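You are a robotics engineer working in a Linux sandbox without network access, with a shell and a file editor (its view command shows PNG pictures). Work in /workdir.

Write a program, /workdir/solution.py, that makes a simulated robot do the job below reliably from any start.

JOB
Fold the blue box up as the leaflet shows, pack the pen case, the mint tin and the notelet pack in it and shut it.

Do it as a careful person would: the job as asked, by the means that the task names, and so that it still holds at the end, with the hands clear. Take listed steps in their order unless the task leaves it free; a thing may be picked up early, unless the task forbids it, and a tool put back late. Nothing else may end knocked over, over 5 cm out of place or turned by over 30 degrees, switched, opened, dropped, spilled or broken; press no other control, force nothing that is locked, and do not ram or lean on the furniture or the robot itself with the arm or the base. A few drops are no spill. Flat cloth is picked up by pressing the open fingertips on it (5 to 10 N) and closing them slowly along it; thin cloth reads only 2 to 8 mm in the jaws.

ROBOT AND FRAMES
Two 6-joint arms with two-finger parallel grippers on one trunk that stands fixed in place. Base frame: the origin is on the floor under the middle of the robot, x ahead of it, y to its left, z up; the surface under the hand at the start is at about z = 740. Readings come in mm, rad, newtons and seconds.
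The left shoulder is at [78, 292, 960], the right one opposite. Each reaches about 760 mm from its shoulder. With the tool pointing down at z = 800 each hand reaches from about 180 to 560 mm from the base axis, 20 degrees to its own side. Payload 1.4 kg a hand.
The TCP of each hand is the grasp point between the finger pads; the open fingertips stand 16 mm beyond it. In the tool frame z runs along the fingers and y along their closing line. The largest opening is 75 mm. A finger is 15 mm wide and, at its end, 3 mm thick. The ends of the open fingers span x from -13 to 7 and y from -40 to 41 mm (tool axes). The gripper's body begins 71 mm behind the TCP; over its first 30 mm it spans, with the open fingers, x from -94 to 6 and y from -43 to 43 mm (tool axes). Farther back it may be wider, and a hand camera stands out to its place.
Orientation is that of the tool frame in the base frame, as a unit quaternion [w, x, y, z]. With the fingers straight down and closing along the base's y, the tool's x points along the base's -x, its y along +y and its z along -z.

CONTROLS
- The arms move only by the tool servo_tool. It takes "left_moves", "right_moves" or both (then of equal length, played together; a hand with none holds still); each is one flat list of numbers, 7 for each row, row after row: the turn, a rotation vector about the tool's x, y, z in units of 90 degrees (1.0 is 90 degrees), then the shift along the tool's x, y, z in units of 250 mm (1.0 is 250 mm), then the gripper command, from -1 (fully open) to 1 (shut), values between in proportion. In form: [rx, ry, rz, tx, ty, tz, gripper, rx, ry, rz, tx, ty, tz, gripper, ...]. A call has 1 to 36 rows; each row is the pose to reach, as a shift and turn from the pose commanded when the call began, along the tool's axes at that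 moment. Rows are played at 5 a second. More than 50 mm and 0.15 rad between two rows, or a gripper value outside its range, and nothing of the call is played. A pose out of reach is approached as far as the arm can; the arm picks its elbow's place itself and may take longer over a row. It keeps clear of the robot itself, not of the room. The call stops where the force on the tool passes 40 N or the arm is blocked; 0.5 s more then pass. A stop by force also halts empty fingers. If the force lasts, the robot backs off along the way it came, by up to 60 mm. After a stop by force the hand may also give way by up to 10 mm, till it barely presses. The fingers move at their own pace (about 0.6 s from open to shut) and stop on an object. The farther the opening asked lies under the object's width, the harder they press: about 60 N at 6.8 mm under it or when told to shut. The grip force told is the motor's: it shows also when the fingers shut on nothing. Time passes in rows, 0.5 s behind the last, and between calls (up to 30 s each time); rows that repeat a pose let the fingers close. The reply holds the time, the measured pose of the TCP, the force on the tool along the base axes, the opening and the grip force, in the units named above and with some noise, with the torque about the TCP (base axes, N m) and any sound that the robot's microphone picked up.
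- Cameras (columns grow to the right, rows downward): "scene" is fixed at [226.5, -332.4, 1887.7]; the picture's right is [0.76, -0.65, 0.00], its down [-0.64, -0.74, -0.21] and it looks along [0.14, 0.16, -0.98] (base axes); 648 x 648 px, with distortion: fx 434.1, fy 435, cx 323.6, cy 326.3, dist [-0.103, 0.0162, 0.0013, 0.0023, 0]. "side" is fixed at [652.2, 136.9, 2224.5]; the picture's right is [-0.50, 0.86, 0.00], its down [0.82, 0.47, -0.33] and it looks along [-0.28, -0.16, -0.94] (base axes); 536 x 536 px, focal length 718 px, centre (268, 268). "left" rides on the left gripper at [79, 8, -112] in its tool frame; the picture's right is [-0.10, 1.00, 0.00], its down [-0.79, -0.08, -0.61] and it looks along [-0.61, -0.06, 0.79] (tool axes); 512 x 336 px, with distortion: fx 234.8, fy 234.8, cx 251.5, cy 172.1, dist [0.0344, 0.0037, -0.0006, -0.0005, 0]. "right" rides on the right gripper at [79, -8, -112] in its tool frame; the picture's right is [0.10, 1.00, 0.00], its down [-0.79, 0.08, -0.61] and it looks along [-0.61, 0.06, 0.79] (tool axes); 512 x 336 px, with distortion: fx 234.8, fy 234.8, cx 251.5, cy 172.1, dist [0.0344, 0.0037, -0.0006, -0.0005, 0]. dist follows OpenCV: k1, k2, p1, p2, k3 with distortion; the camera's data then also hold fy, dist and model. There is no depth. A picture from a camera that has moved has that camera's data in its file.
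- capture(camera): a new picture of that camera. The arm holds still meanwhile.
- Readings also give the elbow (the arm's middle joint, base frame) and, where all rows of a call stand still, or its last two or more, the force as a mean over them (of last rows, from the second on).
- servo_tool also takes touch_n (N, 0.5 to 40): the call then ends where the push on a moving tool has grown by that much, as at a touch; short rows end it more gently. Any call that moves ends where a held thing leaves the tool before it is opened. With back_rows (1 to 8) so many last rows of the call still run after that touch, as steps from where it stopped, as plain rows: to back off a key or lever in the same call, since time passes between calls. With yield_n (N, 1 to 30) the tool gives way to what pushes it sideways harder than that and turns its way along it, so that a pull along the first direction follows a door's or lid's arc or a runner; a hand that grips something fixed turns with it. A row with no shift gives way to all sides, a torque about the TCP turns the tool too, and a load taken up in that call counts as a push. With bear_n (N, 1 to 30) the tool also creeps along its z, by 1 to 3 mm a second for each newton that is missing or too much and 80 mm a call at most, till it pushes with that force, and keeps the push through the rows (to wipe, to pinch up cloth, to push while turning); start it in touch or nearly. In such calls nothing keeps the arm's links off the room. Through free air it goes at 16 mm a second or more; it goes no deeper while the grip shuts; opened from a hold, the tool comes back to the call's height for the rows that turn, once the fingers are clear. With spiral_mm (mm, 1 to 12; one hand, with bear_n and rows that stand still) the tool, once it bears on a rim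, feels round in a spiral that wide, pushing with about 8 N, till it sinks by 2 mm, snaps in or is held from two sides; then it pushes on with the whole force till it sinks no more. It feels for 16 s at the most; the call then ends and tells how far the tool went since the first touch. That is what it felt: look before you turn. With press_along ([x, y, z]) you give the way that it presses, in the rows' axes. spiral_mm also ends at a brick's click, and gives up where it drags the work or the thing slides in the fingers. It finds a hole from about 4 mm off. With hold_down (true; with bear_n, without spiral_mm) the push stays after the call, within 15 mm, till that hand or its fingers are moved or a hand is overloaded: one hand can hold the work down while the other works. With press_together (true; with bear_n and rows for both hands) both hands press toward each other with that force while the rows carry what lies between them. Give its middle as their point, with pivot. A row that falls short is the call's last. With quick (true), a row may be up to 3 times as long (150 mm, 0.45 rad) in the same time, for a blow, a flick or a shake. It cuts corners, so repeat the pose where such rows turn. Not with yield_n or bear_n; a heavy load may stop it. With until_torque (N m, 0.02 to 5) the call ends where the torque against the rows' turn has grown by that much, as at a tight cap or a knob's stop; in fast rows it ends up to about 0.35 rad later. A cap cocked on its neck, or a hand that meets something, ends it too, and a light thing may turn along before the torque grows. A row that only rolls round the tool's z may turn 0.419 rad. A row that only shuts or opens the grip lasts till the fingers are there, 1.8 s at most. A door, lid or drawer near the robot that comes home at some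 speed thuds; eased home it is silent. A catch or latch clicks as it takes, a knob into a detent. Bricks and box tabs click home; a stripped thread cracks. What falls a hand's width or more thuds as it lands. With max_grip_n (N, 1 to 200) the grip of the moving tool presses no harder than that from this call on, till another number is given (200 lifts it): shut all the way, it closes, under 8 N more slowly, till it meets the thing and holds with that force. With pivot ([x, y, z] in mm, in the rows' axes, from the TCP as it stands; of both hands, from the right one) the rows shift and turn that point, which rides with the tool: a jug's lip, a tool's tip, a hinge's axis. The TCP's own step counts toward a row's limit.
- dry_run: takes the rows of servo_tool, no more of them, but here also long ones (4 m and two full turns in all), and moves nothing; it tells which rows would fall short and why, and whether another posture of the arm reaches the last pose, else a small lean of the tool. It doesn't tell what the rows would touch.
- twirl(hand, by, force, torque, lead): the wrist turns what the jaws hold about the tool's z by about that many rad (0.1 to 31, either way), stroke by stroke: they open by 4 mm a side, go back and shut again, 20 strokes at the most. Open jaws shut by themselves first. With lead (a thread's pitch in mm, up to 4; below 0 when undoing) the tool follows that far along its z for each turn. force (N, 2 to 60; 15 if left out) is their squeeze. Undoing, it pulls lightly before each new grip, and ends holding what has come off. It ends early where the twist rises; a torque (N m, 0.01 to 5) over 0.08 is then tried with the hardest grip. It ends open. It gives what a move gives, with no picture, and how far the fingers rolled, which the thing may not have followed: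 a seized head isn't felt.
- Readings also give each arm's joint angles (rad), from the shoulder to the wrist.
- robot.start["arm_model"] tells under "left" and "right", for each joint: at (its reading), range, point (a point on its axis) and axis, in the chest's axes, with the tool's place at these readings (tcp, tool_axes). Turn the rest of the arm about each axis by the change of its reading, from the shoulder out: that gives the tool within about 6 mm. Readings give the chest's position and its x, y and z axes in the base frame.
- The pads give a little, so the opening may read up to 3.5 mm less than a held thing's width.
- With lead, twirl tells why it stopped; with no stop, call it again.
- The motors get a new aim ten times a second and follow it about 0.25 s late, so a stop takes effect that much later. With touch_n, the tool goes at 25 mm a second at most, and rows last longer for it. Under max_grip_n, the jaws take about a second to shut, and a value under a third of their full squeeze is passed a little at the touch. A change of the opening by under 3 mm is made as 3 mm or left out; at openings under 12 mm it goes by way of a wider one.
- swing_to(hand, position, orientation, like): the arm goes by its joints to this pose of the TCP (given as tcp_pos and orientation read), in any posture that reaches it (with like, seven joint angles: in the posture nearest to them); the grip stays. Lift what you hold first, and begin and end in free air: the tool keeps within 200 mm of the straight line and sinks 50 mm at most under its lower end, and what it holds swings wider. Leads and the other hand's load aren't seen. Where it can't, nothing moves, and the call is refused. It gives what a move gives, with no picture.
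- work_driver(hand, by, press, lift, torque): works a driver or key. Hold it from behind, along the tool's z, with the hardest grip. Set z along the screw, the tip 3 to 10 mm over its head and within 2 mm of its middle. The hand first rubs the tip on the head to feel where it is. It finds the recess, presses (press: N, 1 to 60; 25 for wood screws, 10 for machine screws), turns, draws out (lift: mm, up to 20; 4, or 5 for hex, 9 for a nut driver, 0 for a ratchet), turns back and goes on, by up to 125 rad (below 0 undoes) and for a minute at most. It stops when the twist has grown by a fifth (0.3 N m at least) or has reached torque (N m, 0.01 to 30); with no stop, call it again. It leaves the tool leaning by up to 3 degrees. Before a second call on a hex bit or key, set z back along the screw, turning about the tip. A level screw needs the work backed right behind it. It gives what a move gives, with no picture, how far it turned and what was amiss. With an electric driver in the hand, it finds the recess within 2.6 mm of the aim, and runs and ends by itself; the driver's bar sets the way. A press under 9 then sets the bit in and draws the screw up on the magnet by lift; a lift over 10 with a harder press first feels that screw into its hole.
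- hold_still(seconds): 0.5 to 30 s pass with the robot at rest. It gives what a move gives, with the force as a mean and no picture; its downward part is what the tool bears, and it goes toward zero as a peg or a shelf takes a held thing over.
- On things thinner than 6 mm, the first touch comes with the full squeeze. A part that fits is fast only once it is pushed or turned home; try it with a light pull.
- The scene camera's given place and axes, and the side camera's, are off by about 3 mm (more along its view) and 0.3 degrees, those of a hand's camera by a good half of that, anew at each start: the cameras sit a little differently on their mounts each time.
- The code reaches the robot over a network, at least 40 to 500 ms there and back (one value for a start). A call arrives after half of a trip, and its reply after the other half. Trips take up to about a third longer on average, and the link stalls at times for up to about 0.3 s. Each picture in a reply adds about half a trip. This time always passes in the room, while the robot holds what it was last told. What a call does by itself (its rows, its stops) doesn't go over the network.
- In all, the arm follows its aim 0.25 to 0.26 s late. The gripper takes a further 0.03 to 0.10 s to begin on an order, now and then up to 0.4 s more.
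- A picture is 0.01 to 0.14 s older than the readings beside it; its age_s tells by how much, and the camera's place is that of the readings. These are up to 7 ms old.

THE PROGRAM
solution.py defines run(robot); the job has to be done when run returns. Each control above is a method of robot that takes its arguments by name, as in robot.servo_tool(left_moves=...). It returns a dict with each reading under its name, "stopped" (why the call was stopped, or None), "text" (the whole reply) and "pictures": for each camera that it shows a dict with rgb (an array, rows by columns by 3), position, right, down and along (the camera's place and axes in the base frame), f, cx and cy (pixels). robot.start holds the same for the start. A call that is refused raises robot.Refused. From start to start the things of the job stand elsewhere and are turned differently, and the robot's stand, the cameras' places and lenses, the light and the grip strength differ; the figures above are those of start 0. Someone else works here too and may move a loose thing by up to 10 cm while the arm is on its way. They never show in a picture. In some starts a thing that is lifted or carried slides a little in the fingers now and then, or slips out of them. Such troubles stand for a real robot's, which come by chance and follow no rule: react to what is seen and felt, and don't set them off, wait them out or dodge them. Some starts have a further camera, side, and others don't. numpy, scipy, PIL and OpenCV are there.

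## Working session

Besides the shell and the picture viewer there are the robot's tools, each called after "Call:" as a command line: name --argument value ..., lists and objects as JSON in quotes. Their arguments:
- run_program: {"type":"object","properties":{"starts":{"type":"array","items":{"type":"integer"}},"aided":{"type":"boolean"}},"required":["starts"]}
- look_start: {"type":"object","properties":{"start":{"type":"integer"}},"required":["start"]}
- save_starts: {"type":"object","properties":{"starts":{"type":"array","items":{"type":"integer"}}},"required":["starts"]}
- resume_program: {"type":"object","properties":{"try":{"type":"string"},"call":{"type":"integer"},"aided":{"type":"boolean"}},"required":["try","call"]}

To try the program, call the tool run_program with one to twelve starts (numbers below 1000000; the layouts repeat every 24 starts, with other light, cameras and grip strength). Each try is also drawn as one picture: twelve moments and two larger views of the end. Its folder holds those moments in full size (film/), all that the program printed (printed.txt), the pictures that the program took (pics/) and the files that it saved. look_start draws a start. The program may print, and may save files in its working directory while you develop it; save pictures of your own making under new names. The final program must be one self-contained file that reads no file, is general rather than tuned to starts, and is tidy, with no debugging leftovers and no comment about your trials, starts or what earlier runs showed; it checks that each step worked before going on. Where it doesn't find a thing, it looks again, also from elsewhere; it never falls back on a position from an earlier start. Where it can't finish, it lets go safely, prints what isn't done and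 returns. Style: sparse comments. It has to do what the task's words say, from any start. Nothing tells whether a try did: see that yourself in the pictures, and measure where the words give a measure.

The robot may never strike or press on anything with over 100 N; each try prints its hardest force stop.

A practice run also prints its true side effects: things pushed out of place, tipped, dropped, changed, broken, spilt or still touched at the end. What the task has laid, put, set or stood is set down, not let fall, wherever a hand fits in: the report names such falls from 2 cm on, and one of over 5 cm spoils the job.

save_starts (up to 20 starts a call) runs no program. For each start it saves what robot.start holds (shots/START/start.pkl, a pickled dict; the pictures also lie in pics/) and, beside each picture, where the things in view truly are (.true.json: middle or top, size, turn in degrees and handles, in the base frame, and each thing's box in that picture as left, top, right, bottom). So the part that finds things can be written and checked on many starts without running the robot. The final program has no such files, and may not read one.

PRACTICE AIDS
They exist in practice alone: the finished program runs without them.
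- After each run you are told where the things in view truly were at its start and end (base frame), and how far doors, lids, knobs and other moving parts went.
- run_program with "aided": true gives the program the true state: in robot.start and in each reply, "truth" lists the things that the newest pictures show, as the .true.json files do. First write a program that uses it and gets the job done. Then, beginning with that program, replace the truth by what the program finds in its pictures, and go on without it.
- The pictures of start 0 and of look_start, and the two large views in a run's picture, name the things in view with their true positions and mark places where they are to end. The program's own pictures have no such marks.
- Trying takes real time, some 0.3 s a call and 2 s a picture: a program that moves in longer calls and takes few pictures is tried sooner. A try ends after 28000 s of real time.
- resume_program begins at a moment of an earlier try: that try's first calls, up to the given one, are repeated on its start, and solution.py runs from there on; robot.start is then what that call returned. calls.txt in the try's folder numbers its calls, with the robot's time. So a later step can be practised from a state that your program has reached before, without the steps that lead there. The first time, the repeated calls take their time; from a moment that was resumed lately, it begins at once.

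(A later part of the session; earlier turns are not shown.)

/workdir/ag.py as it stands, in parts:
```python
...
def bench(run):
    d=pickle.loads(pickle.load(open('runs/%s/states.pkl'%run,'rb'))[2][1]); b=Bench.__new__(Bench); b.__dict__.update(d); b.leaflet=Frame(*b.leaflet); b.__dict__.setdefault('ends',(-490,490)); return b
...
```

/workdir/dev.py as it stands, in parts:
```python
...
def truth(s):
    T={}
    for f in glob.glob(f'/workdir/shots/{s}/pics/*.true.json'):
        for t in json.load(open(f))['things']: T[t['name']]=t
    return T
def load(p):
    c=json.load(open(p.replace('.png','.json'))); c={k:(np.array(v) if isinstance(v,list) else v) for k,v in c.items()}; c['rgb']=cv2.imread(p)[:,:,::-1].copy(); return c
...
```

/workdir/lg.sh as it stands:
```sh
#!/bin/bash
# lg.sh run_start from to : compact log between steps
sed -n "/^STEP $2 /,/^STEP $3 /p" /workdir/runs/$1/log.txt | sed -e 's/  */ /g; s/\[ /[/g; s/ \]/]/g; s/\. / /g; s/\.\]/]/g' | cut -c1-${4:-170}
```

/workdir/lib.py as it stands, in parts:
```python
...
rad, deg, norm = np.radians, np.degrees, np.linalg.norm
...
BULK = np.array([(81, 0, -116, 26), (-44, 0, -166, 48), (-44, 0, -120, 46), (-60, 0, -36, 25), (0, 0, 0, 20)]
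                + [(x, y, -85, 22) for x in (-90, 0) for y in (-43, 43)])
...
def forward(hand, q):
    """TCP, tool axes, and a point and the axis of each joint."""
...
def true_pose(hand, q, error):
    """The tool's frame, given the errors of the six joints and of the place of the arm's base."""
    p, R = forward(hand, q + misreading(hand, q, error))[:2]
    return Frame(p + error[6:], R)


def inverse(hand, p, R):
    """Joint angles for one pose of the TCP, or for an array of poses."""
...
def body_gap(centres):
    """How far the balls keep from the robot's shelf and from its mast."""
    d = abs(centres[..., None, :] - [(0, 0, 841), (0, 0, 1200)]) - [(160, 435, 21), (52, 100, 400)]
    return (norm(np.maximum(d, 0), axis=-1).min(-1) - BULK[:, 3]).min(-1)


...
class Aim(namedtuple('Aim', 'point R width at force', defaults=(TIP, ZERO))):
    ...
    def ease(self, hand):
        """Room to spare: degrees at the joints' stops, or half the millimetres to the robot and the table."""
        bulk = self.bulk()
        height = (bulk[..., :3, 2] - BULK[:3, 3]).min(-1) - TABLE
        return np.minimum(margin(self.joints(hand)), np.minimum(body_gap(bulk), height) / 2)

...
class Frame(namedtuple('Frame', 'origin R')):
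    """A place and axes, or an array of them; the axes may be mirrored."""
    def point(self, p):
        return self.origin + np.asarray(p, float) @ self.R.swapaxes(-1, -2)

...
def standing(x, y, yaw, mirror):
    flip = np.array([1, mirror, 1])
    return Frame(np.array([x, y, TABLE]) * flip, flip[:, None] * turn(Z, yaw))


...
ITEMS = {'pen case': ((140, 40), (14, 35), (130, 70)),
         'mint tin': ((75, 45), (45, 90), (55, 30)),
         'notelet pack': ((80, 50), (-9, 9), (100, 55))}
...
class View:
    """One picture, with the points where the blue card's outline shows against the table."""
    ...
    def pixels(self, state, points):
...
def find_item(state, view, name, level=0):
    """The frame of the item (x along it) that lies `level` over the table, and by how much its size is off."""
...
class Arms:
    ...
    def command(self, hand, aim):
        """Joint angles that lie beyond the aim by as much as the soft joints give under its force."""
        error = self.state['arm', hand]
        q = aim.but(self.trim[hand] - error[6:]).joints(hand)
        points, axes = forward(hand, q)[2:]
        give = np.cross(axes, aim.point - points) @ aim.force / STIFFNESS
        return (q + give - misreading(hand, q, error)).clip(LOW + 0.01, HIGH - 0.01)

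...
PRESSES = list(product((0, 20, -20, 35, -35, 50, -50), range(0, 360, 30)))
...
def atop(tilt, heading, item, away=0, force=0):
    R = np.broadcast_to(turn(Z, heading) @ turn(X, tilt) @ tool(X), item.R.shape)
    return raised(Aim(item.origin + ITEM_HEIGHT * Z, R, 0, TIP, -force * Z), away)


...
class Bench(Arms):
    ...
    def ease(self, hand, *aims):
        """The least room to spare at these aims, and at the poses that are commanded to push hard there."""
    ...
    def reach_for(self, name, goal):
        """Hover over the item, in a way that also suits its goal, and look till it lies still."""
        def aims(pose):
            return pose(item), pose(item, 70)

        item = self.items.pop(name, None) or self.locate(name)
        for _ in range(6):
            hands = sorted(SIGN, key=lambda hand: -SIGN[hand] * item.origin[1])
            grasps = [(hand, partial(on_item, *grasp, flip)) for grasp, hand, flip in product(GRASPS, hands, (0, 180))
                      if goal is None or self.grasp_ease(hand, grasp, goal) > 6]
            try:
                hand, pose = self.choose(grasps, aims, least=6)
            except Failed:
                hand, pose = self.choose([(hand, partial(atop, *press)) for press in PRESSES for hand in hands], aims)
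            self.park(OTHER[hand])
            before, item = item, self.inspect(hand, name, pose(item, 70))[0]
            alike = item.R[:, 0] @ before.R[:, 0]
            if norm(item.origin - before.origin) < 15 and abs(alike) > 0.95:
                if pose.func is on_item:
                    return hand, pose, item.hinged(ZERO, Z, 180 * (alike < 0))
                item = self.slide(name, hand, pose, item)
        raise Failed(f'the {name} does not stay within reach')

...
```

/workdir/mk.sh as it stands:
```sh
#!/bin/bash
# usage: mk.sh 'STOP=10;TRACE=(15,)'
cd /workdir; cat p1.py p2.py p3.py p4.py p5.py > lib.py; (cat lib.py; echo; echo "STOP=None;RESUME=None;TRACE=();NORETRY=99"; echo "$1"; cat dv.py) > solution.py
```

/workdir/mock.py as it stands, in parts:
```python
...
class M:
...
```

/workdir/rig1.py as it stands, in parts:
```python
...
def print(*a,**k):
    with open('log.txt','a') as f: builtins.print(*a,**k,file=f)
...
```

Call:
run_program --starts '[110,108,111,106,43]' --aided true

```text
start 110: the program ran to its end; ended at 462 s after 226 calls; force stops 0; side effects: none; picture: runs/069_start110/film.png
truly, at the start (base frame, mm): blue box middle [409.0, 78.0, 741.0], turned -173.0 degrees; pen case middle [553.0, -381.0, 750.0], turned 26.0 degrees; blue box inside top [410.0, 77.0, 743.0], turned -173.0 degrees; mint tin middle [667.0, 364.0, 750.0], turned 72.0 degrees; notelet pack middle [354.0, 324.0, 749.0], turned 27.0 degrees; blue box right back ear middle [303.0, -50.0, 741.0], turned to 0.0 degrees (shut 90.0, open 0.0); blue box right lid wing middle [326.0, -162.0, 741.0], turned to 0.0 degrees (shut 90.0, open 0.0); blue box back wall middle [423.0, -37.0, 741.0], turned to -0.0 degrees (shut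 90.0, open 0.0); blue box lid middle [436.0, -146.0, 741.0], turned to 0.0 degrees (shut 90.0, open 0.0); blue box right front ear middle [276.0, 181.0, 741.0], turned to -0.0 degrees (shut 90.0, open 0.0); blue box right side middle [290.0, 65.0, 741.0], turned to 0.0 degrees (shut 90.0, open 0.0); blue box front wall middle [396.0, 193.0, 741.0], turned to -0.0 degrees (shut 90.0, open 0.0); blue box wall top middle [393.0, 221.0, 741.0], turned to -0.0 degrees (shut 90.0, open 0.0); blue box lid flap middle [448.0, -252.0, 741.0], turned to 0.0 degrees (shut 90.0, open 0.0); blue box inner wall middle [390.0, 247.0, 741.0], turned to 0.0 degrees (shut 90.0, open 0.0); blue box left lid wing middle [546.0, -137.0, 741.0], turned to 0.0 degrees (shut 90.0, open 0.0)
truly, at the end (base frame, mm): blue box middle [409.0, 78.0, 741.0], turned -173.0 degrees; pen case middle [553.0, -381.0, 750.0], turned 26.0 degrees; blue box inside top [410.0, 77.0, 743.0], turned -173.0 degrees; mint tin middle [668.0, 364.0, 750.0], turned 72.0 degrees; notelet pack middle [354.0, 324.0, 749.0], turned 27.0 degrees; blue box left front ear middle [516.0, 209.0, 741.0], turned to -0.0 degrees (shut 90.0, open 0.0); blue box inner wall middle [390.0, 247.0, 741.0], turned to 0.0 degrees (shut 90.0, open 0.0); blue box wall top middle [393.0, 221.0, 741.0], turned to -0.0 degrees (shut 90.0, open 0.0); blue box front wall middle [396.0, 193.0, 741.0], turned to -0.0 degrees (shut 90.0, open 0.0); blue box right lid wing middle [326.0, -162.0, 741.0], turned to 0.0 degrees (shut 90.0, open 0.0); blue box left side middle [529.0, 92.0, 741.0], turned to 0.0 degrees (shut 90.0, open 0.0); blue box lid flap middle [448.0, -252.0, 741.0], turned to 0.0 degrees (shut 90.0, open 0.0); blue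 box right front ear middle [276.0, 181.0, 741.0], turned to -0.0 degrees (shut 90.0, open 0.0); blue box lid middle [436.0, -146.0, 741.0], turned to 0.0 degrees (shut 90.0, open 0.0); blue box right back ear middle [303.0, -50.0, 741.0], turned to 0.0 degrees (shut 90.0, open 0.0); box leaflet middle [762.0, 47.0, 873.0], turned -87.0 degrees
truly, parts that move: blue box right back ear turns from 90 (shut) to 0 (open) degrees: 0 at the start, 0 to 0 on the way, 0 at the end; blue box right lid wing turns from 90 (shut) to 0 (open) degrees: 0 at the start, 0 to 0 on the way, 0 at the end; blue box back wall turns from 90 (shut) to 0 (open) degrees: -0 at the start, -0 to -0 on the way, -0 at the end; blue box lid turns from 90 (shut) to 0 (open) degrees: 0 at the start, 0 to 0 on the way, 0 at the end; blue box right front ear turns from 90 (shut) to 0 (open) degrees: -0 at the start, -0 to -0 on the way, -0 at the end; blue box right side turns from 90 (shut) to 0 (open) degrees: 0 at the start, 0 to 0 on the way, 0 at the end; blue box front wall turns from 90 (shut) to 0 (open) degrees: -0 at the start, -0 to -0 on the way, -0 at the end; blue box wall top turns from 90 (shut) to 0 (open) degrees: -0 at the start, -0 to -0 on the way, -0 at the end

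start 108: the program ran to its end; ended at 169 s after 109 calls; force stops 0; side effects: none; picture: runs/069_start108/film.png
truly, at the start (base frame, mm): blue box middle [480.0, 158.0, 741.0], turned 151.0 degrees; pen case middle [509.0, -360.0, 750.0], turned -5.0 degrees; blue box inside top [479.0, 156.0, 743.0], turned 151.0 degrees; mint tin middle [693.0, 402.0, 750.0], turned 58.0 degrees; notelet pack middle [437.0, 451.0, 749.0], turned -62.0 degrees; blue box right lid wing middle [272.0, 11.0, 741.0], turned to 0.0 degrees (shut 90.0, open 0.0); blue box lid middle [370.0, -40.0, 741.0], turned to -0.0 degrees (shut 90.0, open 0.0); blue box right side middle [375.0, 216.0, 741.0], turned to 0.0 degrees (shut 90.0, open 0.0); blue box right front ear middle [432.0, 319.0, 741.0], turned to -0.0 degrees (shut 90.0, open 0.0); blue box lid flap middle [319.0, -133.0, 741.0], turned to 0.0 degrees (shut 90.0, open 0.0); blue box right back ear middle [319.0, 115.0, 741.0], turned to 0.0 degrees (shut 90.0, open 0.0); blue box back wall middle [424.0, 57.0, 741.0], turned to -0.0 degrees (shut 90.0, open 0.0); blue box left lid wing middle [466.0, -97.0, 741.0], turned to 0.0 degrees (shut 90.0, open 0.0); blue box front wall middle [536.0, 259.0, 741.0], turned to -0.0 degrees (shut 90.0, open 0.0); blue box wall top middle [550.0, 283.0, 741.0], turned to -0.0 degrees (shut 90.0, open 0.0); blue box inner wall middle [563.0, 307.0, 741.0], turned to 0.0 degrees (shut 90.0, open 0.0)
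truly, at the end (base frame, mm): blue box middle [465.0, 145.0, 742.0], turned 155.0 degrees; pen case middle [485.0, -307.0, 750.0], turned 29.0 degrees; blue box inside top [464.0, 143.0, 743.0], turned 155.0 degrees; mint tin middle [570.0, 420.0, 750.0], turned 0.0 degrees; notelet pack middle [416.0, 379.0, 749.0], turned -61.0 degrees; blue box right front ear middle [406.0, 302.0, 742.0], turned to 0.0 degrees (shut 90.0, open 0.0); blue box right side middle [356.0, 196.0, 742.0], turned to -0.0 degrees (shut 90.0, open 0.0); blue box lid flap middle [323.0, -156.0, 741.0], turned to 0.0 degrees (shut 90.0, open 0.0); blue box right back ear middle [307.0, 92.0, 742.0], turned to 0.0 degrees (shut 90.0, open 0.0); blue box front wall middle [515.0, 249.0, 742.0], turned to 0.0 degrees (shut 90.0, open 0.0); blue box wall top middle [526.0, 274.0, 742.0], turned to 0.0 degrees (shut 90.0, open 0.0); blue box inner wall middle [538.0, 298.0, 742.0], turned to 0.0 degrees (shut 90.0, open 0.0); blue box lid middle [368.0, -60.0, 741.0], turned to 0.0 degrees (shut 90.0, open 0.0); blue box left lid wing middle [467.0, -110.0, 741.0], turned to 0.0 degrees (shut 90.0, open 0.0); blue box right lid wing middle [267.0, -16.0, 741.0], turned to -0.0 degrees (shut 90.0, open 0.0); blue box back wall middle [416.0, 40.0, 742.0], turned to -0.0 degrees (shut 90.0, open 0.0)
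truly, parts that move: blue box right lid wing turns from 90 (shut) to 0 (open) degrees: 0 at the start, 0 to 0 on the way, -0 at the end; blue box lid turns from 90 (shut) to 0 (open) degrees: -0 at the start, -0 to -0 on the way, 0 at the end; blue box right side turns from 90 (shut) to 0 (open) degrees: 0 at the start, 0 to 0 on the way, -0 at the end; blue box right front ear turns from 90 (shut) to 0 (open) degrees: -0 at the start, -0 to -0 on the way, 0 at the end; blue box lid flap turns from 90 (shut) to 0 (open) degrees: 0 at the start, 0 to 0 on the way, 0 at the end; blue box right back ear turns from 90 (shut) to 0 (open) degrees: 0 at the start, 0 to 0 on the way, 0 at the end; blue box back wall turns from 90 (shut) to 0 (open) degrees: -0 at the start, -0 to -0 on the way, -0 at the end; blue box left lid wing turns from 90 (shut) to 0 (open) degrees: 0 at the start, 0 to 0 on the way, 0 at the end

start 111: the program ran to its end; ended at 183 s after 109 calls; force stops 0; side effects: none; picture: runs/069_start111/film.png
truly, at the start (base frame, mm): blue box middle [481.0, 164.0, 741.0], turned 148.0 degrees; pen case middle [481.0, -278.0, 750.0], turned -156.0 degrees; blue box inside top [480.0, 163.0, 743.0], turned 148.0 degrees; mint tin middle [681.0, 423.0, 750.0], turned 132.0 degrees; notelet pack middle [459.0, 441.0, 749.0], turned -1.0 degrees; blue box right lid wing middle [266.0, 27.0, 741.0], turned to 0.0 degrees (shut 90.0, open 0.0); blue box lid middle [362.0, -28.0, 741.0], turned to -0.0 degrees (shut 90.0, open 0.0); blue box lid flap middle [307.0, -119.0, 741.0], turned to 0.0 degrees (shut 90.0, open 0.0); blue box right back ear middle [318.0, 129.0, 741.0], turned to 0.0 degrees (shut 90.0, open 0.0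); blue box right side middle [379.0, 228.0, 741.0], turned to 0.0 degrees (shut 90.0, open 0.0); blue box back wall middle [420.0, 66.0, 741.0], turned to -0.0 degrees (shut 90.0, open 0.0); blue box left lid wing middle [455.0, -89.0, 741.0], turned to 0.0 degrees (shut 90.0, open 0.0); blue box right front ear middle [441.0, 327.0, 741.0], turned to -0.0 degrees (shut 90.0, open 0.0); blue box left back ear middle [523.0, 3.0, 741.0], turned to 0.0 degrees (shut 90.0, open 0.0); blue box front wall middle [542.0, 263.0, 741.0], turned to -0.0 degrees (shut 90.0, open 0.0); blue box wall top middle [557.0, 286.0, 741.0], turned to -0.0 degrees (shut 90.0, open 0.0)
truly, at the end (base frame, mm): blue box middle [448.0, 124.0, 741.0], turned 150.0 degrees; pen case middle [478.0, -302.0, 750.0], turned -150.0 degrees; blue box inside top [447.0, 123.0, 743.0], turned 150.0 degrees; mint tin middle [581.0, 397.0, 750.0], turned 179.0 degrees; notelet pack middle [438.0, 369.0, 749.0], turned -1.0 degrees; blue box right front ear middle [403.0, 286.0, 742.0], turned to 0.0 degrees (shut 90.0, open 0.0); blue box lid flap middle [282.0, -163.0, 741.0], turned to 0.0 degrees (shut 90.0, open 0.0); blue box right side middle [344.0, 185.0, 742.0], turned to -0.0 degrees (shut 90.0, open 0.0); blue box right back ear middle [286.0, 85.0, 742.0], turned to 0.0 degrees (shut 90.0, open 0.0); blue box left lid wing middle [429.0, -130.0, 741.0], turned to 0.0 degrees (shut 90.0, open 0.0); blue box lid middle [335.0, -72.0, 741.0], turned to 0.0 degrees (shut 90.0, open 0.0); blue box front wall middle [506.0, 224.0, 742.0], turned to 0.0 degrees (shut 90.0, open 0.0); blue box wall top middle [520.0, 248.0, 742.0], turned to -0.0 degrees (shut 90.0, open 0.0); blue box inner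 wall middle [534.0, 271.0, 742.0], turned to 0.0 degrees (shut 90.0, open 0.0); blue box right lid wing middle [237.0, -19.0, 741.0], turned to -0.0 degrees (shut 90.0, open 0.0); blue box back wall middle [390.0, 24.0, 742.0], turned to -0.0 degrees (shut 90.0, open 0.0)
truly, parts that move: blue box right lid wing turns from 90 (shut) to 0 (open) degrees: 0 at the start, 0 to 0 on the way, -0 at the end; blue box lid turns from 90 (shut) to 0 (open) degrees: -0 at the start, -0 to -0 on the way, 0 at the end; blue box lid flap turns from 90 (shut) to 0 (open) degrees: 0 at the start, 0 to 0 on the way, 0 at the end; blue box right back ear turns from 90 (shut) to 0 (open) degrees: 0 at the start, 0 to 0 on the way, 0 at the end; blue box right side turns from 90 (shut) to 0 (open) degrees: 0 at the start, 0 to 0 on the way, -0 at the end; blue box back wall turns from 90 (shut) to 0 (open) degrees: -0 at the start, -0 to -0 on the way, -0 at the end; blue box left lid wing turns from 90 (shut) to 0 (open) degrees: 0 at the start, 0 to 0 on the way, 0 at the end; blue box right front ear turns from 90 (shut) to 0 (open) degrees: -0 at the start, -0 to -0 on the way, 0 at the end

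start 106: the program ran to its end; ended at 113 s after 66 calls; force stops 0; side effects: none; picture: runs/069_start106/film.png
truly, at the start (base frame, mm): blue box middle [388.0, -163.0, 741.0], turned -2.0 degrees; pen case middle [312.0, -443.0, 750.0], turned 175.0 degrees; blue box inside top [389.0, -162.0, 743.0], turned -2.0 degrees; mint tin middle [451.0, 451.0, 750.0], turned -70.0 degrees; notelet pack middle [189.0, 62.0, 749.0], turned -164.0 degrees; blue box front wall middle [385.0, -279.0, 741.0], turned to -0.0 degrees (shut 90.0, open 0.0); blue box wall top middle [384.0, -306.0, 741.0], turned to -0.0 degrees (shut 90.0, open 0.0); blue box inner wall middle [383.0, -333.0, 741.0], turned to 0.0 degrees (shut 90.0, open 0.0); blue box left front ear middle [264.0, -277.0, 741.0], turned to -0.0 degrees (shut 90.0, open 0.0); blue box left side middle [268.0, -159.0, 741.0], turned to 0.0 degrees (shut 90.0, open 0.0); blue box right front ear middle [505.0, -285.0, 741.0], turned to -0.0 degrees (shut 90.0, open 0.0); blue box left lid wing middle [286.0, 70.0, 741.0], turned to 0.0 degrees (shut 90.0, open 0.0); blue box right side middle [509.0, -167.0, 741.0], turned to 0.0 degrees (shut 90.0, open 0.0); blue box left back ear middle [272.0, -44.0, 741.0], turned to 0.0 degrees (shut 90.0, open 0.0); blue box back wall middle [392.0, -48.0, 741.0], turned to -0.0 degrees (shut 90.0, open 0.0); blue box lid middle [396.0, 63.0, 741.0], turned to 0.0 degrees (shut 90.0, open 0.0)
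truly, at the end (base frame, mm): blue box middle [388.0, -163.0, 741.0], turned -2.0 degrees; pen case middle [321.0, -460.0, 750.0], turned 180.0 degrees; blue box inside top [389.0, -162.0, 743.0], turned -2.0 degrees; mint tin middle [451.0, 451.0, 750.0], turned -70.0 degrees; notelet pack middle [189.0, 62.0, 749.0], turned -164.0 degrees; blue box left lid wing middle [286.0, 70.0, 741.0], turned to 0.0 degrees (shut 90.0, open 0.0); blue box left back ear middle [272.0, -44.0, 741.0], turned to 0.0 degrees (shut 90.0, open 0.0); blue box lid middle [396.0, 63.0, 741.0], turned to 0.0 degrees (shut 90.0, open 0.0); blue box back wall middle [392.0, -48.0, 741.0], turned to -0.0 degrees (shut 90.0, open 0.0); blue box lid flap middle [400.0, 169.0, 741.0], turned to 0.0 degrees (shut 90.0, open 0.0); blue box left front ear middle [264.0, -277.0, 741.0], turned to -0.0 degrees (shut 90.0, open 0.0); blue box left side middle [268.0, -159.0, 741.0], turned to 0.0 degrees (shut 90.0, open 0.0); blue box inner wall middle [383.0, -333.0, 741.0], turned to 0.0 degrees (shut 90.0, open 0.0); blue box wall top middle [384.0, -306.0, 741.0], turned to -0.0 degrees (shut 90.0, open 0.0); blue box front wall middle [385.0, -279.0, 741.0], turned to -0.0 degrees (shut 90.0, open 0.0); blue box right lid wing middle [507.0, 62.0, 741.0], turned to 0.0 degrees (shut 90.0, open 0.0)
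truly, parts that move: blue box front wall turns from 90 (shut) to 0 (open) degrees: -0 at the start, -0 to -0 on the way, -0 at the end; blue box wall top turns from 90 (shut) to 0 (open) degrees: -0 at the start, -0 to -0 on the way, -0 at the end; blue box inner wall turns from 90 (shut) to 0 (open) degrees: 0 at the start, 0 to 0 on the way, 0 at the end; blue box left front ear turns from 90 (shut) to 0 (open) degrees: -0 at the start, -0 to -0 on the way, -0 at the end; blue box left side turns from 90 (shut) to 0 (open) degrees: 0 at the start, 0 to 0 on the way, 0 at the end; blue box right front ear turns from 90 (shut) to 0 (open) degrees: -0 at the start, -0 to -0 on the way, -0 at the end; blue box left lid wing turns from 90 (shut) to 0 (open) degrees: 0 at the start, 0 to 0 on the way, 0 at the end; blue box right side turns from 90 (shut) to 0 (open) degrees: 0 at the start, 0 to 0 on the way, 0 at the end

start 43: the program ran to its end; ended at 147 s after 75 calls; force stops 0; side effects: none; picture: runs/069_start43/film.png
truly, at the start (base frame, mm): blue box middle [343.0, -84.0, 741.0], turned 173.0 degrees; pen case middle [283.0, -526.0, 750.0], turned 29.0 degrees; blue box inside top [343.0, -86.0, 743.0], turned 173.0 degrees; mint tin middle [402.0, 199.0, 750.0], turned 169.0 degrees; notelet pack middle [232.0, 238.0, 749.0], turned 29.0 degrees; blue box back wall middle [328.0, -199.0, 741.0], turned to -0.0 degrees (shut 90.0, open 0.0); blue box inner wall middle [365.0, 84.0, 741.0], turned to 0.0 degrees (shut 90.0, open 0.0); blue box wall top middle [362.0, 58.0, 741.0], turned to -0.0 degrees (shut 90.0, open 0.0); blue box front wall middle [358.0, 31.0, 741.0], turned to -0.0 degrees (shut 90.0, open 0.0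); blue box lid middle [314.0, -309.0, 741.0], turned to 0.0 degrees (shut 90.0, open 0.0); blue box right front ear middle [239.0, 48.0, 741.0], turned to -0.0 degrees (shut 90.0, open 0.0); blue box left back ear middle [447.0, -214.0, 741.0], turned to 0.0 degrees (shut 90.0, open 0.0); blue box right back ear middle [209.0, -183.0, 741.0], turned to 0.0 degrees (shut 90.0, open 0.0); blue box left lid wing middle [423.0, -326.0, 741.0], turned to 0.0 degrees (shut 90.0, open 0.0); blue box right lid wing middle [203.0, -297.0, 741.0], turned to 0.0 degrees (shut 90.0, open 0.0); blue box left front ear middle [478.0, 16.0, 741.0], turned to -0.0 degrees (shut 90.0, open 0.0)
truly, at the end (base frame, mm): blue box middle [342.0, -69.0, 742.0], turned 175.0 degrees; pen case middle [331.0, -476.0, 750.0], turned 27.0 degrees; blue box inside top [342.0, -71.0, 743.0], turned 175.0 degrees; mint tin middle [409.0, 320.0, 750.0], turned -179.0 degrees; notelet pack middle [255.0, 254.0, 749.0], turned 29.0 degrees; blue box right lid wing middle [212.0, -288.0, 741.0], turned to 0.0 degrees (shut 90.0, open 0.0); blue box lid middle [323.0, -295.0, 741.0], turned to 0.0 degrees (shut 90.0, open 0.0); blue box lid flap middle [314.0, -400.0, 741.0], turned to 0.0 degrees (shut 90.0, open 0.0); blue box right back ear middle [212.0, -174.0, 742.0], turned to 0.0 degrees (shut 90.0, open 0.0); blue box back wall middle [332.0, -185.0, 741.0], turned to -0.0 degrees (shut 90.0, open 0.0); blue box left lid wing middle [433.0, -307.0, 742.0], turned to 0.0 degrees (shut 90.0, open 0.0); blue box left back ear middle [452.0, -194.0, 742.0], turned to 0.0 degrees (shut 90.0, open 0.0); blue box inner wall middle [357.0, 100.0, 742.0], turned to -0.0 degrees (shut 90.0, open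 0.0); blue box right front ear middle [232.0, 58.0, 742.0], turned to 0.0 degrees (shut 90.0, open 0.0); blue box wall top middle [355.0, 73.0, 742.0], turned to -0.0 degrees (shut 90.0, open 0.0); blue box right side middle [222.0, -59.0, 742.0], turned to -0.0 degrees (shut 90.0, open 0.0)
truly, parts that move: blue box back wall turns from 90 (shut) to 0 (open) degrees: -0 at the start, -0 to -0 on the way, -0 at the end; blue box inner wall turns from 90 (shut) to 0 (open) degrees: 0 at the start, 0 to 0 on the way, -0 at the end; blue box wall top turns from 90 (shut) to 0 (open) degrees: -0 at the start, -0 to -0 on the way, -0 at the end; blue box front wall turns from 90 (shut) to 0 (open) degrees: -0 at the start, -0 to -0 on the way, 0 at the end; blue box lid turns from 90 (shut) to 0 (open) degrees: 0 at the start, 0 to 0 on the way, 0 at the end; blue box right front ear turns from 90 (shut) to 0 (open) degrees: -0 at the start, -0 to -0 on the way, 0 at the end; blue box left back ear turns from 90 (shut) to 0 (open) degrees: 0 at the start, 0 to 0 on the way, 0 at the end; blue box right back ear turns from 90 (shut) to 0 (open) degrees: 0 at the start, 0 to 0 on the way, 0 at the end
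```

```bash
cd /workdir; ./lg.sh 069_start110 3 5 130 | head -12; for r in 108 111 106 43; do echo == $r; ./lg.sh 069_start$r 3 99 130 | grep -E "SLID|slide|FAIL|GAVE|CRASH|!!" | head -14; done
```

```text
STEP 3 set the mint tin aside call 41 t 69 real 127
 item 43 mint tin left 0 [658.8 356.3] 71.6 e 0.6 true [667.0, 364.0, 750.0] 72.0 0
 SLIDE mint tin left (50, 300) [658.8 356.3]
 44 slide l at [-279.7 -245.8 35.5] lag [0 1.7 3.5] F [6 0 2] w 0.0 40
 45 slide l at [-157.2 -238.8 23] lag [3 -1.6 -9] F [-1 0 -3] w 0.0 40
 item 47 mint tin left 0 [655.4 357.4] 71.6 e 2.1 true [667.0, 364.0, 750.0] 72.0 0
 SLID [655.4 357.4] meant [541.2 332.2]
 item 49 mint tin left 0 [657 358.5] 71.6 e 1.3 true [667.0, 364.0, 750.0] 72.0 0
 SLIDE mint tin left (50, 300) [657 358.5]
 50 slide l at [-278.9 -248.7 35.6] lag [-0.6 1.3 3.6] F [5 -1 3] w 0.0 36
 51 slide l at [-155.1 -242 23.9] lag [3.6 -2.3 -8.1] F [1 -1 -4] w 0.0 36
 item 53 mint tin left 0 [654.6 357.6] 71.6 e 2.1 true [667.0, 364.0, 750.0] 72.0 0
== 108
 SLIDE mint tin left (35, 270) [687.4 396.2]
 59 slide l at [-66.8 -310.3 39.8] lag [-1.9 -1.3 7.8] F [0 1 2] w 0.0 42
 60 slide l at [54.9 -201.9 22.1] lag [0.3 0.6 -9.9] F [0 1 -1] w 0.0 42
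 SLID [541.3 364.7] meant [531.3 361.5]
FAILED 77 the mint tin does not lie where it should ['make_room', 'put']
 SLIDE notelet pack left (-35, 150) [434.2 449.9]
 94 slide l at [158 -258.8 34] lag [-1.9 -1.1 2] F [2 0 3] w 0.0 42
 95 slide l at [149 -180.6 31.3] lag [2.8 -1.7 -0.7] F [-1 0 -2] w 0.0 41
 SLID [412.4 378.7] meant [412.3 372.9]
 SLIDE pen case right (35, 180) [499.8 -380.4]
 103 slide r at [-262.2 461.2 36.1] lag [-1.5 0 4.1] F [-1 -1 0] w 0.0 42
 104 slide r at [-206.5 408.8 26.1] lag [1.2 7.6 -5.9] F [-3 -2 -2] w 0.0 42
 SLID [477.3 -311.9] meant [478.3 -303.4]
== 111
 SLIDE mint tin left (35, 270) [679.3 420.8]
 59 slide l at [-35.3 -323 36.9] lag [-1.7 -0.4 4.9] F [0 0 1] w 0.0 40
 60 slide l at [23.6 -153.4 25.2] lag [2.6 -2.3 -6.8] F [0 -1 -4] w 0.0 39
 SLID [547.3 317.2] meant [542.6 303.7]
FAILED 77 the mint tin does not lie where it should ['make_room', 'put']
 SLIDE notelet pack left (-35, 150) [458.8 440]
 94 slide l at [150.5 -280.1 34.4] lag [0.4 -1.9 2.4] F [4 2 2] w 0.0 40
 95 slide l at [131.2 -202.3 29] lag [2.2 -1.3 -3] F [-3 -1 -2] w 0.0 40
 SLID [436.2 367.5] meant [438 362.7]
 SLIDE pen case right (35, 180) [497.8 -378.8]
 103 slide r at [-297.6 409.3 35] lag [-1.2 0.1 3] F [-3 -4 0] w 0.0 27
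 104 slide r at [-239.2 359.5 25.9] lag [-0.5 5.5 -6.1] F [-5 -3 -1] w 0.0 27
 SLID [475.7 -307.4] meant [475.8 -301.9]
== 106
 SLIDE notelet pack left (35, 90) [186.7 60.3]
 !! 64 ["left hand out of reach, approached as far as the arm can: row 5 (row 5: the arm would meet the robot's body; short by 16.
GAVE UP 3 64 the arm fell short ['extra', 'reach_for', '_slide', 'slide', 'go', 'move', 'move']
== 43
 SLIDE notelet pack left (20, 90) [225.8 239.2]
 60 slide l at [156.2 -305.5 32.8] lag [-1.8 -0.1 0.8] F [1 -2 2] w 0.0 36
 61 slide l at [130.8 -326.9 28.1] lag [5.4 1.7 -3.9] F [2 0 0] w 0.0 36
 SLID [249.8 255.3] meant [261.1 258]
 SLIDE pen case right (35, 210) [273.6 -531]
 69 slide r at [11.1 455.1 35.7] lag [0 3 3.7] F [-1 0 3] w 0.0 41
 70 slide r at [-34.8 391.4 29.3] lag [3.6 2 -2.7] F [1 0 -2] w 0.0 41
 SLID [321.8 -482.2] meant [330.8 -475]
```

```bash
cd /workdir && for r in 108 111; do grep calib runs/069_start$r/log.txt; ./lg.sh 069_start$r 3 90 130 | grep -B12 FAILED | grep -v look; done; ./lg.sh 069_start106 90 99 260 | tail -4; python3 - <<'E'
from lib import *
import mock
b=Bench(mock.M(10)); it=standing(186.7,60.3,16,1)
for pr in PRESSES:
    e=b.ease('left',atop(*pr,it),atop(*pr,it,70))
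    if e>6:
        a=atop(*pr,it,0,6); print(pr,round(e),round(body_gap(Frame(*forward('left',b.command('left',a))[:2]).point(BULK[:,:3]))),end='; ')
E
./mk.sh 'STOP=4;NORETRY=3;TRACE=(3,);RESUME=("069_start110",3)'; sed -i 's/for _ in range(6):/for _ in range(1):/' solution.py
```

```text
  calib [ -0.4   0.1  -1.   -4.   -1.5   0.8 -20.    0.3   1.1] [-0.5  0.1 -0.4  2.2  1.4  0.8  5.1  1.7  0.7]
 item 64 mint tin left 0 [544.1 364.6] 58.0 e 1.1 true [545.0, 370.0, 750.0] 58.0 0
 65 pick l at [43.1 -212.4 35.2] lag [-1.8 -0.9 5.7] F [-3 -1 2] w 69.9 0
 66 pick l at [45.1 -211.7 5.1] lag [0.2 -0.1 -0.3] F [-1 0 1] w 69.9 0
 67 pinch l at [44.8 -211.4 4.2] lag [-0.1 0.2 -1.3] F [-2 -1 1] w 44.3 32
 68 pick l at [49.6 -208.5 12.4] lag [4.7 3.1 -13] F [1 1 -1] w 44.3 31
 item 71 mint tin left 20 [555 420] 0.0 e 9.0 true [563.0, 419.0, 767.0] 0.0 3
 72 put l at [30.1 -285.6 26] lag [1.5 0.3 0.6] F [2 1 0] w 44.3 31
 73 put l at [28.2 -287.1 9.6] lag [-0.4 -1.2 5.1] F [2 2 0] w 44.3 31
 74 put l at [27 -286 7.6] lag [-1.6 -0.1 3.2] F [-1 0 1] w 57.2 0
 75 put l at [27.7 -285.8 68] lag [-0.9 0.1 -6.5] F [2 1 -1] w 57.2 0
 item 77 mint tin left 0 [608.8 426.2] 0.0 e 13.5 true [570.0, 420.0, 750.0] 0.0 0
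FAILED 77 the mint tin does not lie where it should ['make_room', 'put']
  calib [  0.2   0.   -0.8  -2.6   0.4  -0.6 -10.6  -0.8   1.9] [-0.  -0.3 -0.4 -0.6  1.   2.  -3.1 -2.2  2.7]
 item 64 mint tin left 0 [548.5 320.2] 146.3 e 3.3 true [547.0, 320.0, 750.0] 147.0 0
 65 pick l at [24 -170.1 35] lag [-0.8 -1.8 5.5] F [4 3 1] w 70.0 0
 66 pick l at [25.7 -168.2 5.5] lag [0.9 0.1 0] F [0 0 1] w 70.0 0
 67 pinch l at [24.7 -168.1 3.5] lag [-0.1 0.2 -2] F [0 0 1] w 44.4 31
 68 pick l at [29.3 -165 12.7] lag [4.5 3.3 -12.7] F [0 0 -1] w 44.4 31
 item 71 mint tin left 20 [577.5 398.8] 0.0 e 3.0 true [579.0, 397.0, 772.0] 0.0 1
 72 put l at [23.3 -303.3 24.8] lag [0.2 1.3 -0.7] F [3 2 -1] w 44.4 31
 73 put l at [21.3 -303.5 8.2] lag [-1.7 1.1 3.7] F [-7 -5 -1] w 44.4 31
 74 put l at [21.6 -304.3 6.7] lag [-1.4 0.3 2.2] F [0 0 0] w 57.4 0
 75 put l at [26.1 -301.4 58.8] lag [3 3.2 -15.7] F [1 2 -1] w 57.4 0
 item 77 mint tin left 0 [621.2 402.5] 0.0 e 13.5 true [581.0, 397.0, 750.0] 179.0 0
FAILED 77 the mint tin does not lie where it should ['make_room', 'put']
 SLIDE notelet pack left (35, 90) [186.7 60.3]
 !! 64 ["left hand out of reach, approached as far as the arm can: row 5 (row 5: the arm would meet the robot's body; short by 16.0 mm and 0.0 rad)"]
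GAVE UP 3 64 the arm fell short ['extra', 'reach_for', '_slide', 'slide', 'go', 'move', 'move']
 true 66 [388.4 163.4 182.1]
(35, 90) 10 30; (35, 120) 12 28; (50, 120) 17 52; 
```

Call:
resume_program --try "069_start110" --call 41 --aided true

```text
start 110: the program ran to its end; ended at 98 s after 24 calls; force stops 0; side effects: none; picture: runs/070_start110/film.png
truly, at the start (base frame, mm): blue box middle [409.0, 78.0, 741.0], turned -173.0 degrees; pen case middle [553.0, -381.0, 750.0], turned 26.0 degrees; blue box inside top [410.0, 77.0, 743.0], turned -173.0 degrees; mint tin middle [667.0, 364.0, 750.0], turned 72.0 degrees; notelet pack middle [354.0, 324.0, 749.0], turned 27.0 degrees; blue box right back ear middle [303.0, -50.0, 741.0], turned to 0.0 degrees (shut 90.0, open 0.0); blue box right lid wing middle [326.0, -162.0, 741.0], turned to 0.0 degrees (shut 90.0, open 0.0); blue box back wall middle [423.0, -37.0, 741.0], turned to -0.0 degrees (shut 90.0, open 0.0); blue box lid middle [436.0, -146.0, 741.0], turned to 0.0 degrees (shut 90.0, open 0.0); blue box right front ear middle [276.0, 181.0, 741.0], turned to -0.0 degrees (shut 90.0, open 0.0); blue box right side middle [290.0, 65.0, 741.0], turned to 0.0 degrees (shut 90.0, open 0.0); blue box front wall middle [396.0, 193.0, 741.0], turned to -0.0 degrees (shut 90.0, open 0.0); blue box wall top middle [393.0, 221.0, 741.0], turned to -0.0 degrees (shut 90.0, open 0.0); blue box lid flap middle [448.0, -252.0, 741.0], turned to 0.0 degrees (shut 90.0, open 0.0); blue box inner wall middle [390.0, 247.0, 741.0], turned to 0.0 degrees (shut 90.0, open 0.0); blue box left lid wing middle [546.0, -137.0, 741.0], turned to 0.0 degrees (shut 90.0, open 0.0)
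truly, at the end (base frame, mm): blue box middle [409.0, 78.0, 741.0], turned -173.0 degrees; pen case middle [553.0, -381.0, 750.0], turned 26.0 degrees; blue box inside top [410.0, 77.0, 743.0], turned -173.0 degrees; mint tin middle [667.0, 364.0, 750.0], turned 72.0 degrees; notelet pack middle [354.0, 324.0, 749.0], turned 27.0 degrees; blue box left front ear middle [516.0, 209.0, 741.0], turned to -0.0 degrees (shut 90.0, open 0.0); blue box inner wall middle [390.0, 247.0, 741.0], turned to 0.0 degrees (shut 90.0, open 0.0); blue box wall top middle [393.0, 221.0, 741.0], turned to -0.0 degrees (shut 90.0, open 0.0); blue box front wall middle [396.0, 193.0, 741.0], turned to -0.0 degrees (shut 90.0, open 0.0); blue box left side middle [529.0, 92.0, 741.0], turned to 0.0 degrees (shut 90.0, open 0.0); blue box right lid wing middle [326.0, -162.0, 741.0], turned to 0.0 degrees (shut 90.0, open 0.0); blue box lid flap middle [448.0, -252.0, 741.0], turned to 0.0 degrees (shut 90.0, open 0.0); blue box right front ear middle [276.0, 181.0, 741.0], turned to -0.0 degrees (shut 90.0, open 0.0); blue box lid middle [436.0, -146.0, 741.0], turned to 0.0 degrees (shut 90.0, open 0.0); box leaflet middle [762.0, 47.0, 873.0], turned -87.0 degrees; blue box right back ear middle [303.0, -50.0, 741.0], turned to 0.0 degrees (shut 90.0, open 0.0)
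truly, parts that move: blue box right back ear turns from 90 (shut) to 0 (open) degrees: 0 at the start, 0 to 0 on the way, 0 at the end; blue box right lid wing turns from 90 (shut) to 0 (open) degrees: 0 at the start, 0 to 0 on the way, 0 at the end; blue box back wall turns from 90 (shut) to 0 (open) degrees: -0 at the start, -0 to -0 on the way, -0 at the end; blue box lid turns from 90 (shut) to 0 (open) degrees: 0 at the start, 0 to 0 on the way, 0 at the end; blue box right front ear turns from 90 (shut) to 0 (open) degrees: -0 at the start, -0 to -0 on the way, -0 at the end; blue box right side turns from 90 (shut) to 0 (open) degrees: 0 at the start, 0 to 0 on the way, 0 at the end; blue box front wall turns from 90 (shut) to 0 (open) degrees: -0 at the start, -0 to -0 on the way, -0 at the end; blue box wall top turns from 90 (shut) to 0 (open) degrees: -0 at the start, -0 to -0 on the way, -0 at the end
```

```bash
cd /workdir && ./lg.sh 070_start110 3 5 130 | grep slide; python3 - <<'E'
import cv2,glob,numpy as np
f=sorted(glob.glob('runs/070_start110/pics/*_left.png'))[2:6]
g=[x for x in sorted(glob.glob('runs/069_start108/pics/*_left.png'))]
print([x[-12:-9] for x in g])
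a=np.hstack([cv2.imread(x) for x in f]); b=np.hstack([cv2.imread(x) for x in g[8:12]])
cv2.imwrite('v/f.png',cv2.resize(np.vstack([a,b]),None,fx=.55,fy=.55,interpolation=cv2.INTER_AREA))
E
```

```text
 44 slide l at [-284.2 -247.2 69.4] lag [-1.3 0.6 4.4] F [3 0 2] w 0.0 40
 47 slide l at [-280.6 -246.2 35.3] lag [-0.6 0.5 3.3] F [0 0 1] w 0.0 40
 50 slide l at [-279.3 -246.3 16.4] lag [0.7 0.5 0.4] F [3 0 2] w 0.0 40
 53 slide l at [-277.5 -245.9 14] lag [2.5 0.9 -6] F [-2 0 2] w 0.0 40
 56 slide l at [-148.6 -263.1 -1.7] lag [12.8 2.2 -21.7] F [-2 1 2] w 0.0 40
 59 slide l at [-159.2 -266.6 25.1] lag [2.1 -1.2 -6.9] F [0 0 -2] w 0.0 39
['000', '008', '010', '013', '015', '018', '021', '023', '071', '076', '078', '086', '093', '096', '111', '116', '118']
```

View /workdir/v/f.png

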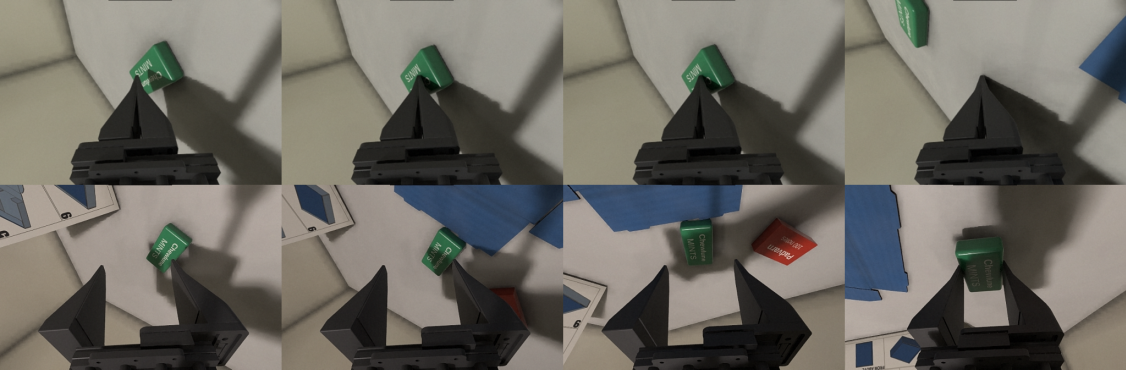

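```bash
cd /workdir && python3 - <<'E'
import cv2,glob,json,pickle,numpy as np
from lib import *
import ag
ims=[]
for r,n in (('069_start108','096'),('069_start111',None)):
    fs=sorted(glob.glob(f'runs/{r}/pics/*_left.png')); f=fs[13]
    c=json.load(open(f[:-3]+'json')); im=cv2.imread(f); b=ag.bench(r)
    Rc=np.array([c['right'],c['down'],c['along']]).T; Rt=np.array([[-0.10,1,0],[-0.79,-0.08,-0.61],[-0.61,-0.06,0.79]]).T
    R=Rc@Rt.T; u,_,vt=np.linalg.svd(R); R=u@vt; p=np.array(c['position'])-R@[79,8,-112]; q=inverse('left',p,R)
    v=View('left',{**c,'rgb':im[...,::-1]},q); it,e=find_item(b.state,v,'mint tin'); print(f,p,deg(q),it.origin,e)
    t={'069_start108':(570,420),'069_start111':(581,397)}[r]
    for x in(-37,37):
        for y in(-22,22):
            for z in(0,20): cv2.circle(im,tuple(int(k) for k in v.pixels(b.state,np.array([t[0]+x,t[1]+y,740.+z]))),2,(0,0,255),-1)
    ims.append(im)
cv2.imwrite('v/f.png',np.hstack(ims))
import dev
print([k for k in dev.truth(0) if 'blue box' not in k])
print([(n,int(dev.truth(n)['pen case']['centre'][1]),int(dev.truth(n).get('box leaflet',{'centre':[0,9999]})['centre'][1]),int(max(dev.truth(n)[k]['centre'][1] for k in ITEMS))) for n in range(24)])
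E
head -c 900 tab.py
```

```text
runs/069_start108/pics/096_left.png [535.2 414.9 838.7] [-12.9  54.9  55.4  59.   88.4 -13.7] [598.8 425.  740. ] 8.5
runs/069_start111/pics/096_left.png [554.  396.4 840.9] [-11.3  57.6  49.9  60.2  86.7 -10. ] [596.2 400.  740. ] 3.5
['pen case', 'mint tin', 'notelet pack']
[(0, -463, 9999, 321), (1, -341, 9999, 392), (2, -396, 9999, 429), (3, -467, 9999, 367), (4, -534, 9999, 274), (5, -366, 9999, 408), (6, -428, 9999, 353), (7, -548, 9999, 336), (8, -530, 9999, 255), (9, -404, 9999, 363), (10, -443, 9999, 451), (11, -421, 9999, 185), (12, -360, 9999, 451), (13, -504, 9999, 291), (14, -381, 9999, 364), (15, -278, 9999, 441), (16, -433, 9999, 364), (17, -248, 9999, 473), (18, -486, 9999, 274), (19, -526, 9999, 238), (20, -526, 9999, 317), (21, -388, 9999, 365), (22, -337, 9999, 409), (23, -552, 9999, 250)]
from dev import *
ims=[]
for s in range(24):
    d=start(s);best=d['pictures']['scene']
    if 'side' in d['pictures'] and d['pictures']['side']['position'][0]>best['position'][0]: best=d['pictures']['side']
    im=rect(best,[900,600,740],[0,-4,0],[-4,0,0],320,210)[:,:,::-1].copy()
    for x in range(100,900,100): cv2.line(im,(0,(900-x)//4),(320,(900-x)//4),(0,0,255) if x in(300,600) else (0,160,0),1) if x in (200,300,600) else 0
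    cv2.line(im,(150,0),(150,210),(0,0,255));cv2.putText(im,str(s),(2,14),0,.55,(0,255,255),2);ims.append(im)
cv2.imwrite('v/a.png',np.vstack([np.hstack(ims[r*4:r*4+4]) for r in range(6)]))
c=start(9)['pictures']['scene']
for p in((20,239),(432,193)):
    r=ray(c,np.array(p)*648/500);print(c['position']+r*(740-c['position'][2])/r[2])
```

View /workdir/v/f.png

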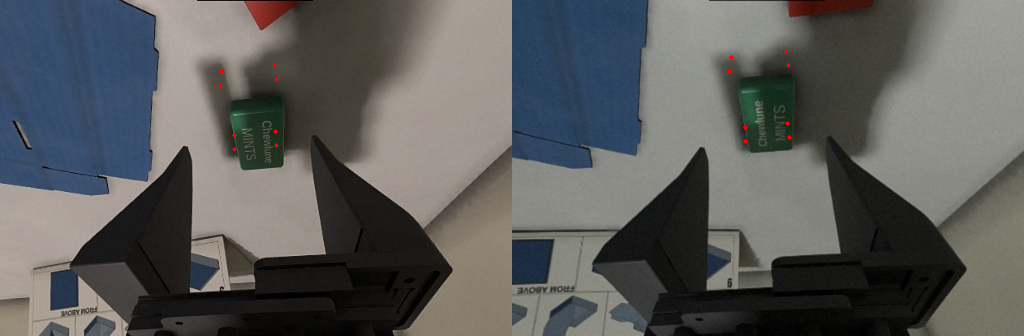

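```bash
cd /workdir && python3 - <<'E'
import cv2,glob,json,pickle,numpy as np
from lib import *
import ag
for r in ('069_start108','069_start111'):
  b=ag.bench(r)
  for f in sorted(glob.glob(f'runs/{r}/pics/*_left.png'))[8:14]:
    c=json.load(open(f[:-3]+'json')); im=cv2.imread(f)
    Rc=np.array([c['right'],c['down'],c['along']]).T; Rt=np.array([[-0.10,1,0],[-0.79,-0.08,-0.61],[-0.61,-0.06,0.79]]).T
    R=Rc@Rt.T; u,_,vt=np.linalg.svd(R); R=u@vt; p=np.array(c['position'])-R@[79,8,-112]; q=inverse('left',p,R)
    v=View('left',{**c,'rgb':im[...,::-1]},q); it,e=find_item(b.state,v,'mint tin'); T=true_pose('left',q,b.state['arm','left'])
    print(f[-26:],p,deg(q),'true z axis',T.R[:,2]*100,it.origin[:2],round(e),c.get('age_s'),v.pixels(b.state,it.origin+10*Z))
E
grep -n "item 5[0-9]\|item 6[0-9]" runs/069_start108/log.txt | cut -c1-140; sed -n '75,80p' runs/069_start108/calls.txt
```

```text
start108/pics/071_left.png [683.1 375.  840.1] [-12.2  66.5  41.2  42.   84.5  78.7] true z axis [ 56.9   0.3 -82.2] [687.5 396.3] 2 0.083 [303.6 117.6]
start108/pics/076_left.png [526.2 340.5 830.3] [-12.2  29.7 110.9   9.   84.5  79. ] true z axis [ 57.3   0.2 -81.9] [541.3 364.7] 1 0.093 [291.5 123.5]
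start108/pics/078_left.png [528.  345.3 832.1] [ -5.   51.9  62.3  60.9 103.4  52.5] true z axis [ 13.6  21.9 -96.6] [544.2 364.8] 1 0.074 [244.9 107.6]
start108/pics/086_left.png [556.6 415.4 779.9] [-12.4  65.8  48.1  55.9  88.5 -13.1] true z axis [ 25.4   0.4 -96.7] [576.2 417.5] 8 0.074 [249.2 149.2]
start108/pics/093_left.png [542.5 416.5 842.5] [-12.9  55.1  54.2  58.6  88.4 -13.7] true z axis [ 28.5   1.1 -95.9] [608.8 426.2] 14 0.086 [258.2 130.8]
start108/pics/096_left.png [535.2 414.9 838.7] [-12.9  54.9  55.4  59.   88.4 -13.7] true z axis [ 26.1   0.5 -96.5] [598.8 425. ] 8 0.087 [259.3 134.3]
start111/pics/071_left.png [669.2 397.2 839.1] [-15.4  62.1  51.   36.   81.   77.8] true z axis [ 56.2  -0.1 -82.7] [679.6 421.1] 2 0.047 [301.2 125.9]
start111/pics/076_left.png [531.9 285.7 831.8] [ -4.7  28.9 113.1   6.2  87.   87.3] true z axis [ 56.4  -0.1 -82.6] [547.3 317.2] 1 0.052 [295.  136.3]
start111/pics/079_left.png [526.  333.  831.6] [ -4.2  48.4  68.9  53.3  80.8 -35.7] true z axis [ 21.8 -13.7 -96.6] [548. 319.] 5 0.022 [251.3 107.7]
start111/pics/086_left.png [574.  396.6 779.3] [-10.9  68.4  43.   56.6  86.5  -9.9] true z axis [ 25.7  -0.6 -96.6] [600.  397.5] 16 0.032 [254.4 152.9]
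start111/pics/093_left.png [561.  397.8 845.3] [-11.3  57.5  49.2  59.4  86.7 -10. ] true z axis [ 28.9   0.5 -95.7] [621.2 402.5] 14 0.037 [257.7 123. ]
start111/pics/096_left.png [554.  396.4 840.9] [-11.3  57.6  49.9  60.2  86.7 -10. ] true z axis [ 26.2   0.  -96.5] [596.2 400. ] 4 0.041 [256.1 115.1]
22:   item 55 pen case right 0 [ 503.9 -384.7] 29.7 e 2.9 true [508.0, -374.0, 750.0] 29.0 0
24:   item 58 mint tin left 0 [687.4 396.2] 57.5 e 1.9 true [693.0, 402.0, 750.0] 58.0 0
28:   item 62 mint tin left 0 [541.3 364.7] 59.0 e 1.1 true [545.0, 370.0, 750.0] 58.0 0
30:   item 64 mint tin left 0 [544.1 364.6] 58.0 e 1.1 true [545.0, 370.0, 750.0] 58.0 0
75 123.8 s servo_tool
76 124.6 s servo_tool
77 124.6 s capture
78 124.8 s capture
79 124.9 s capture
80 126.4 s servo_tool
```

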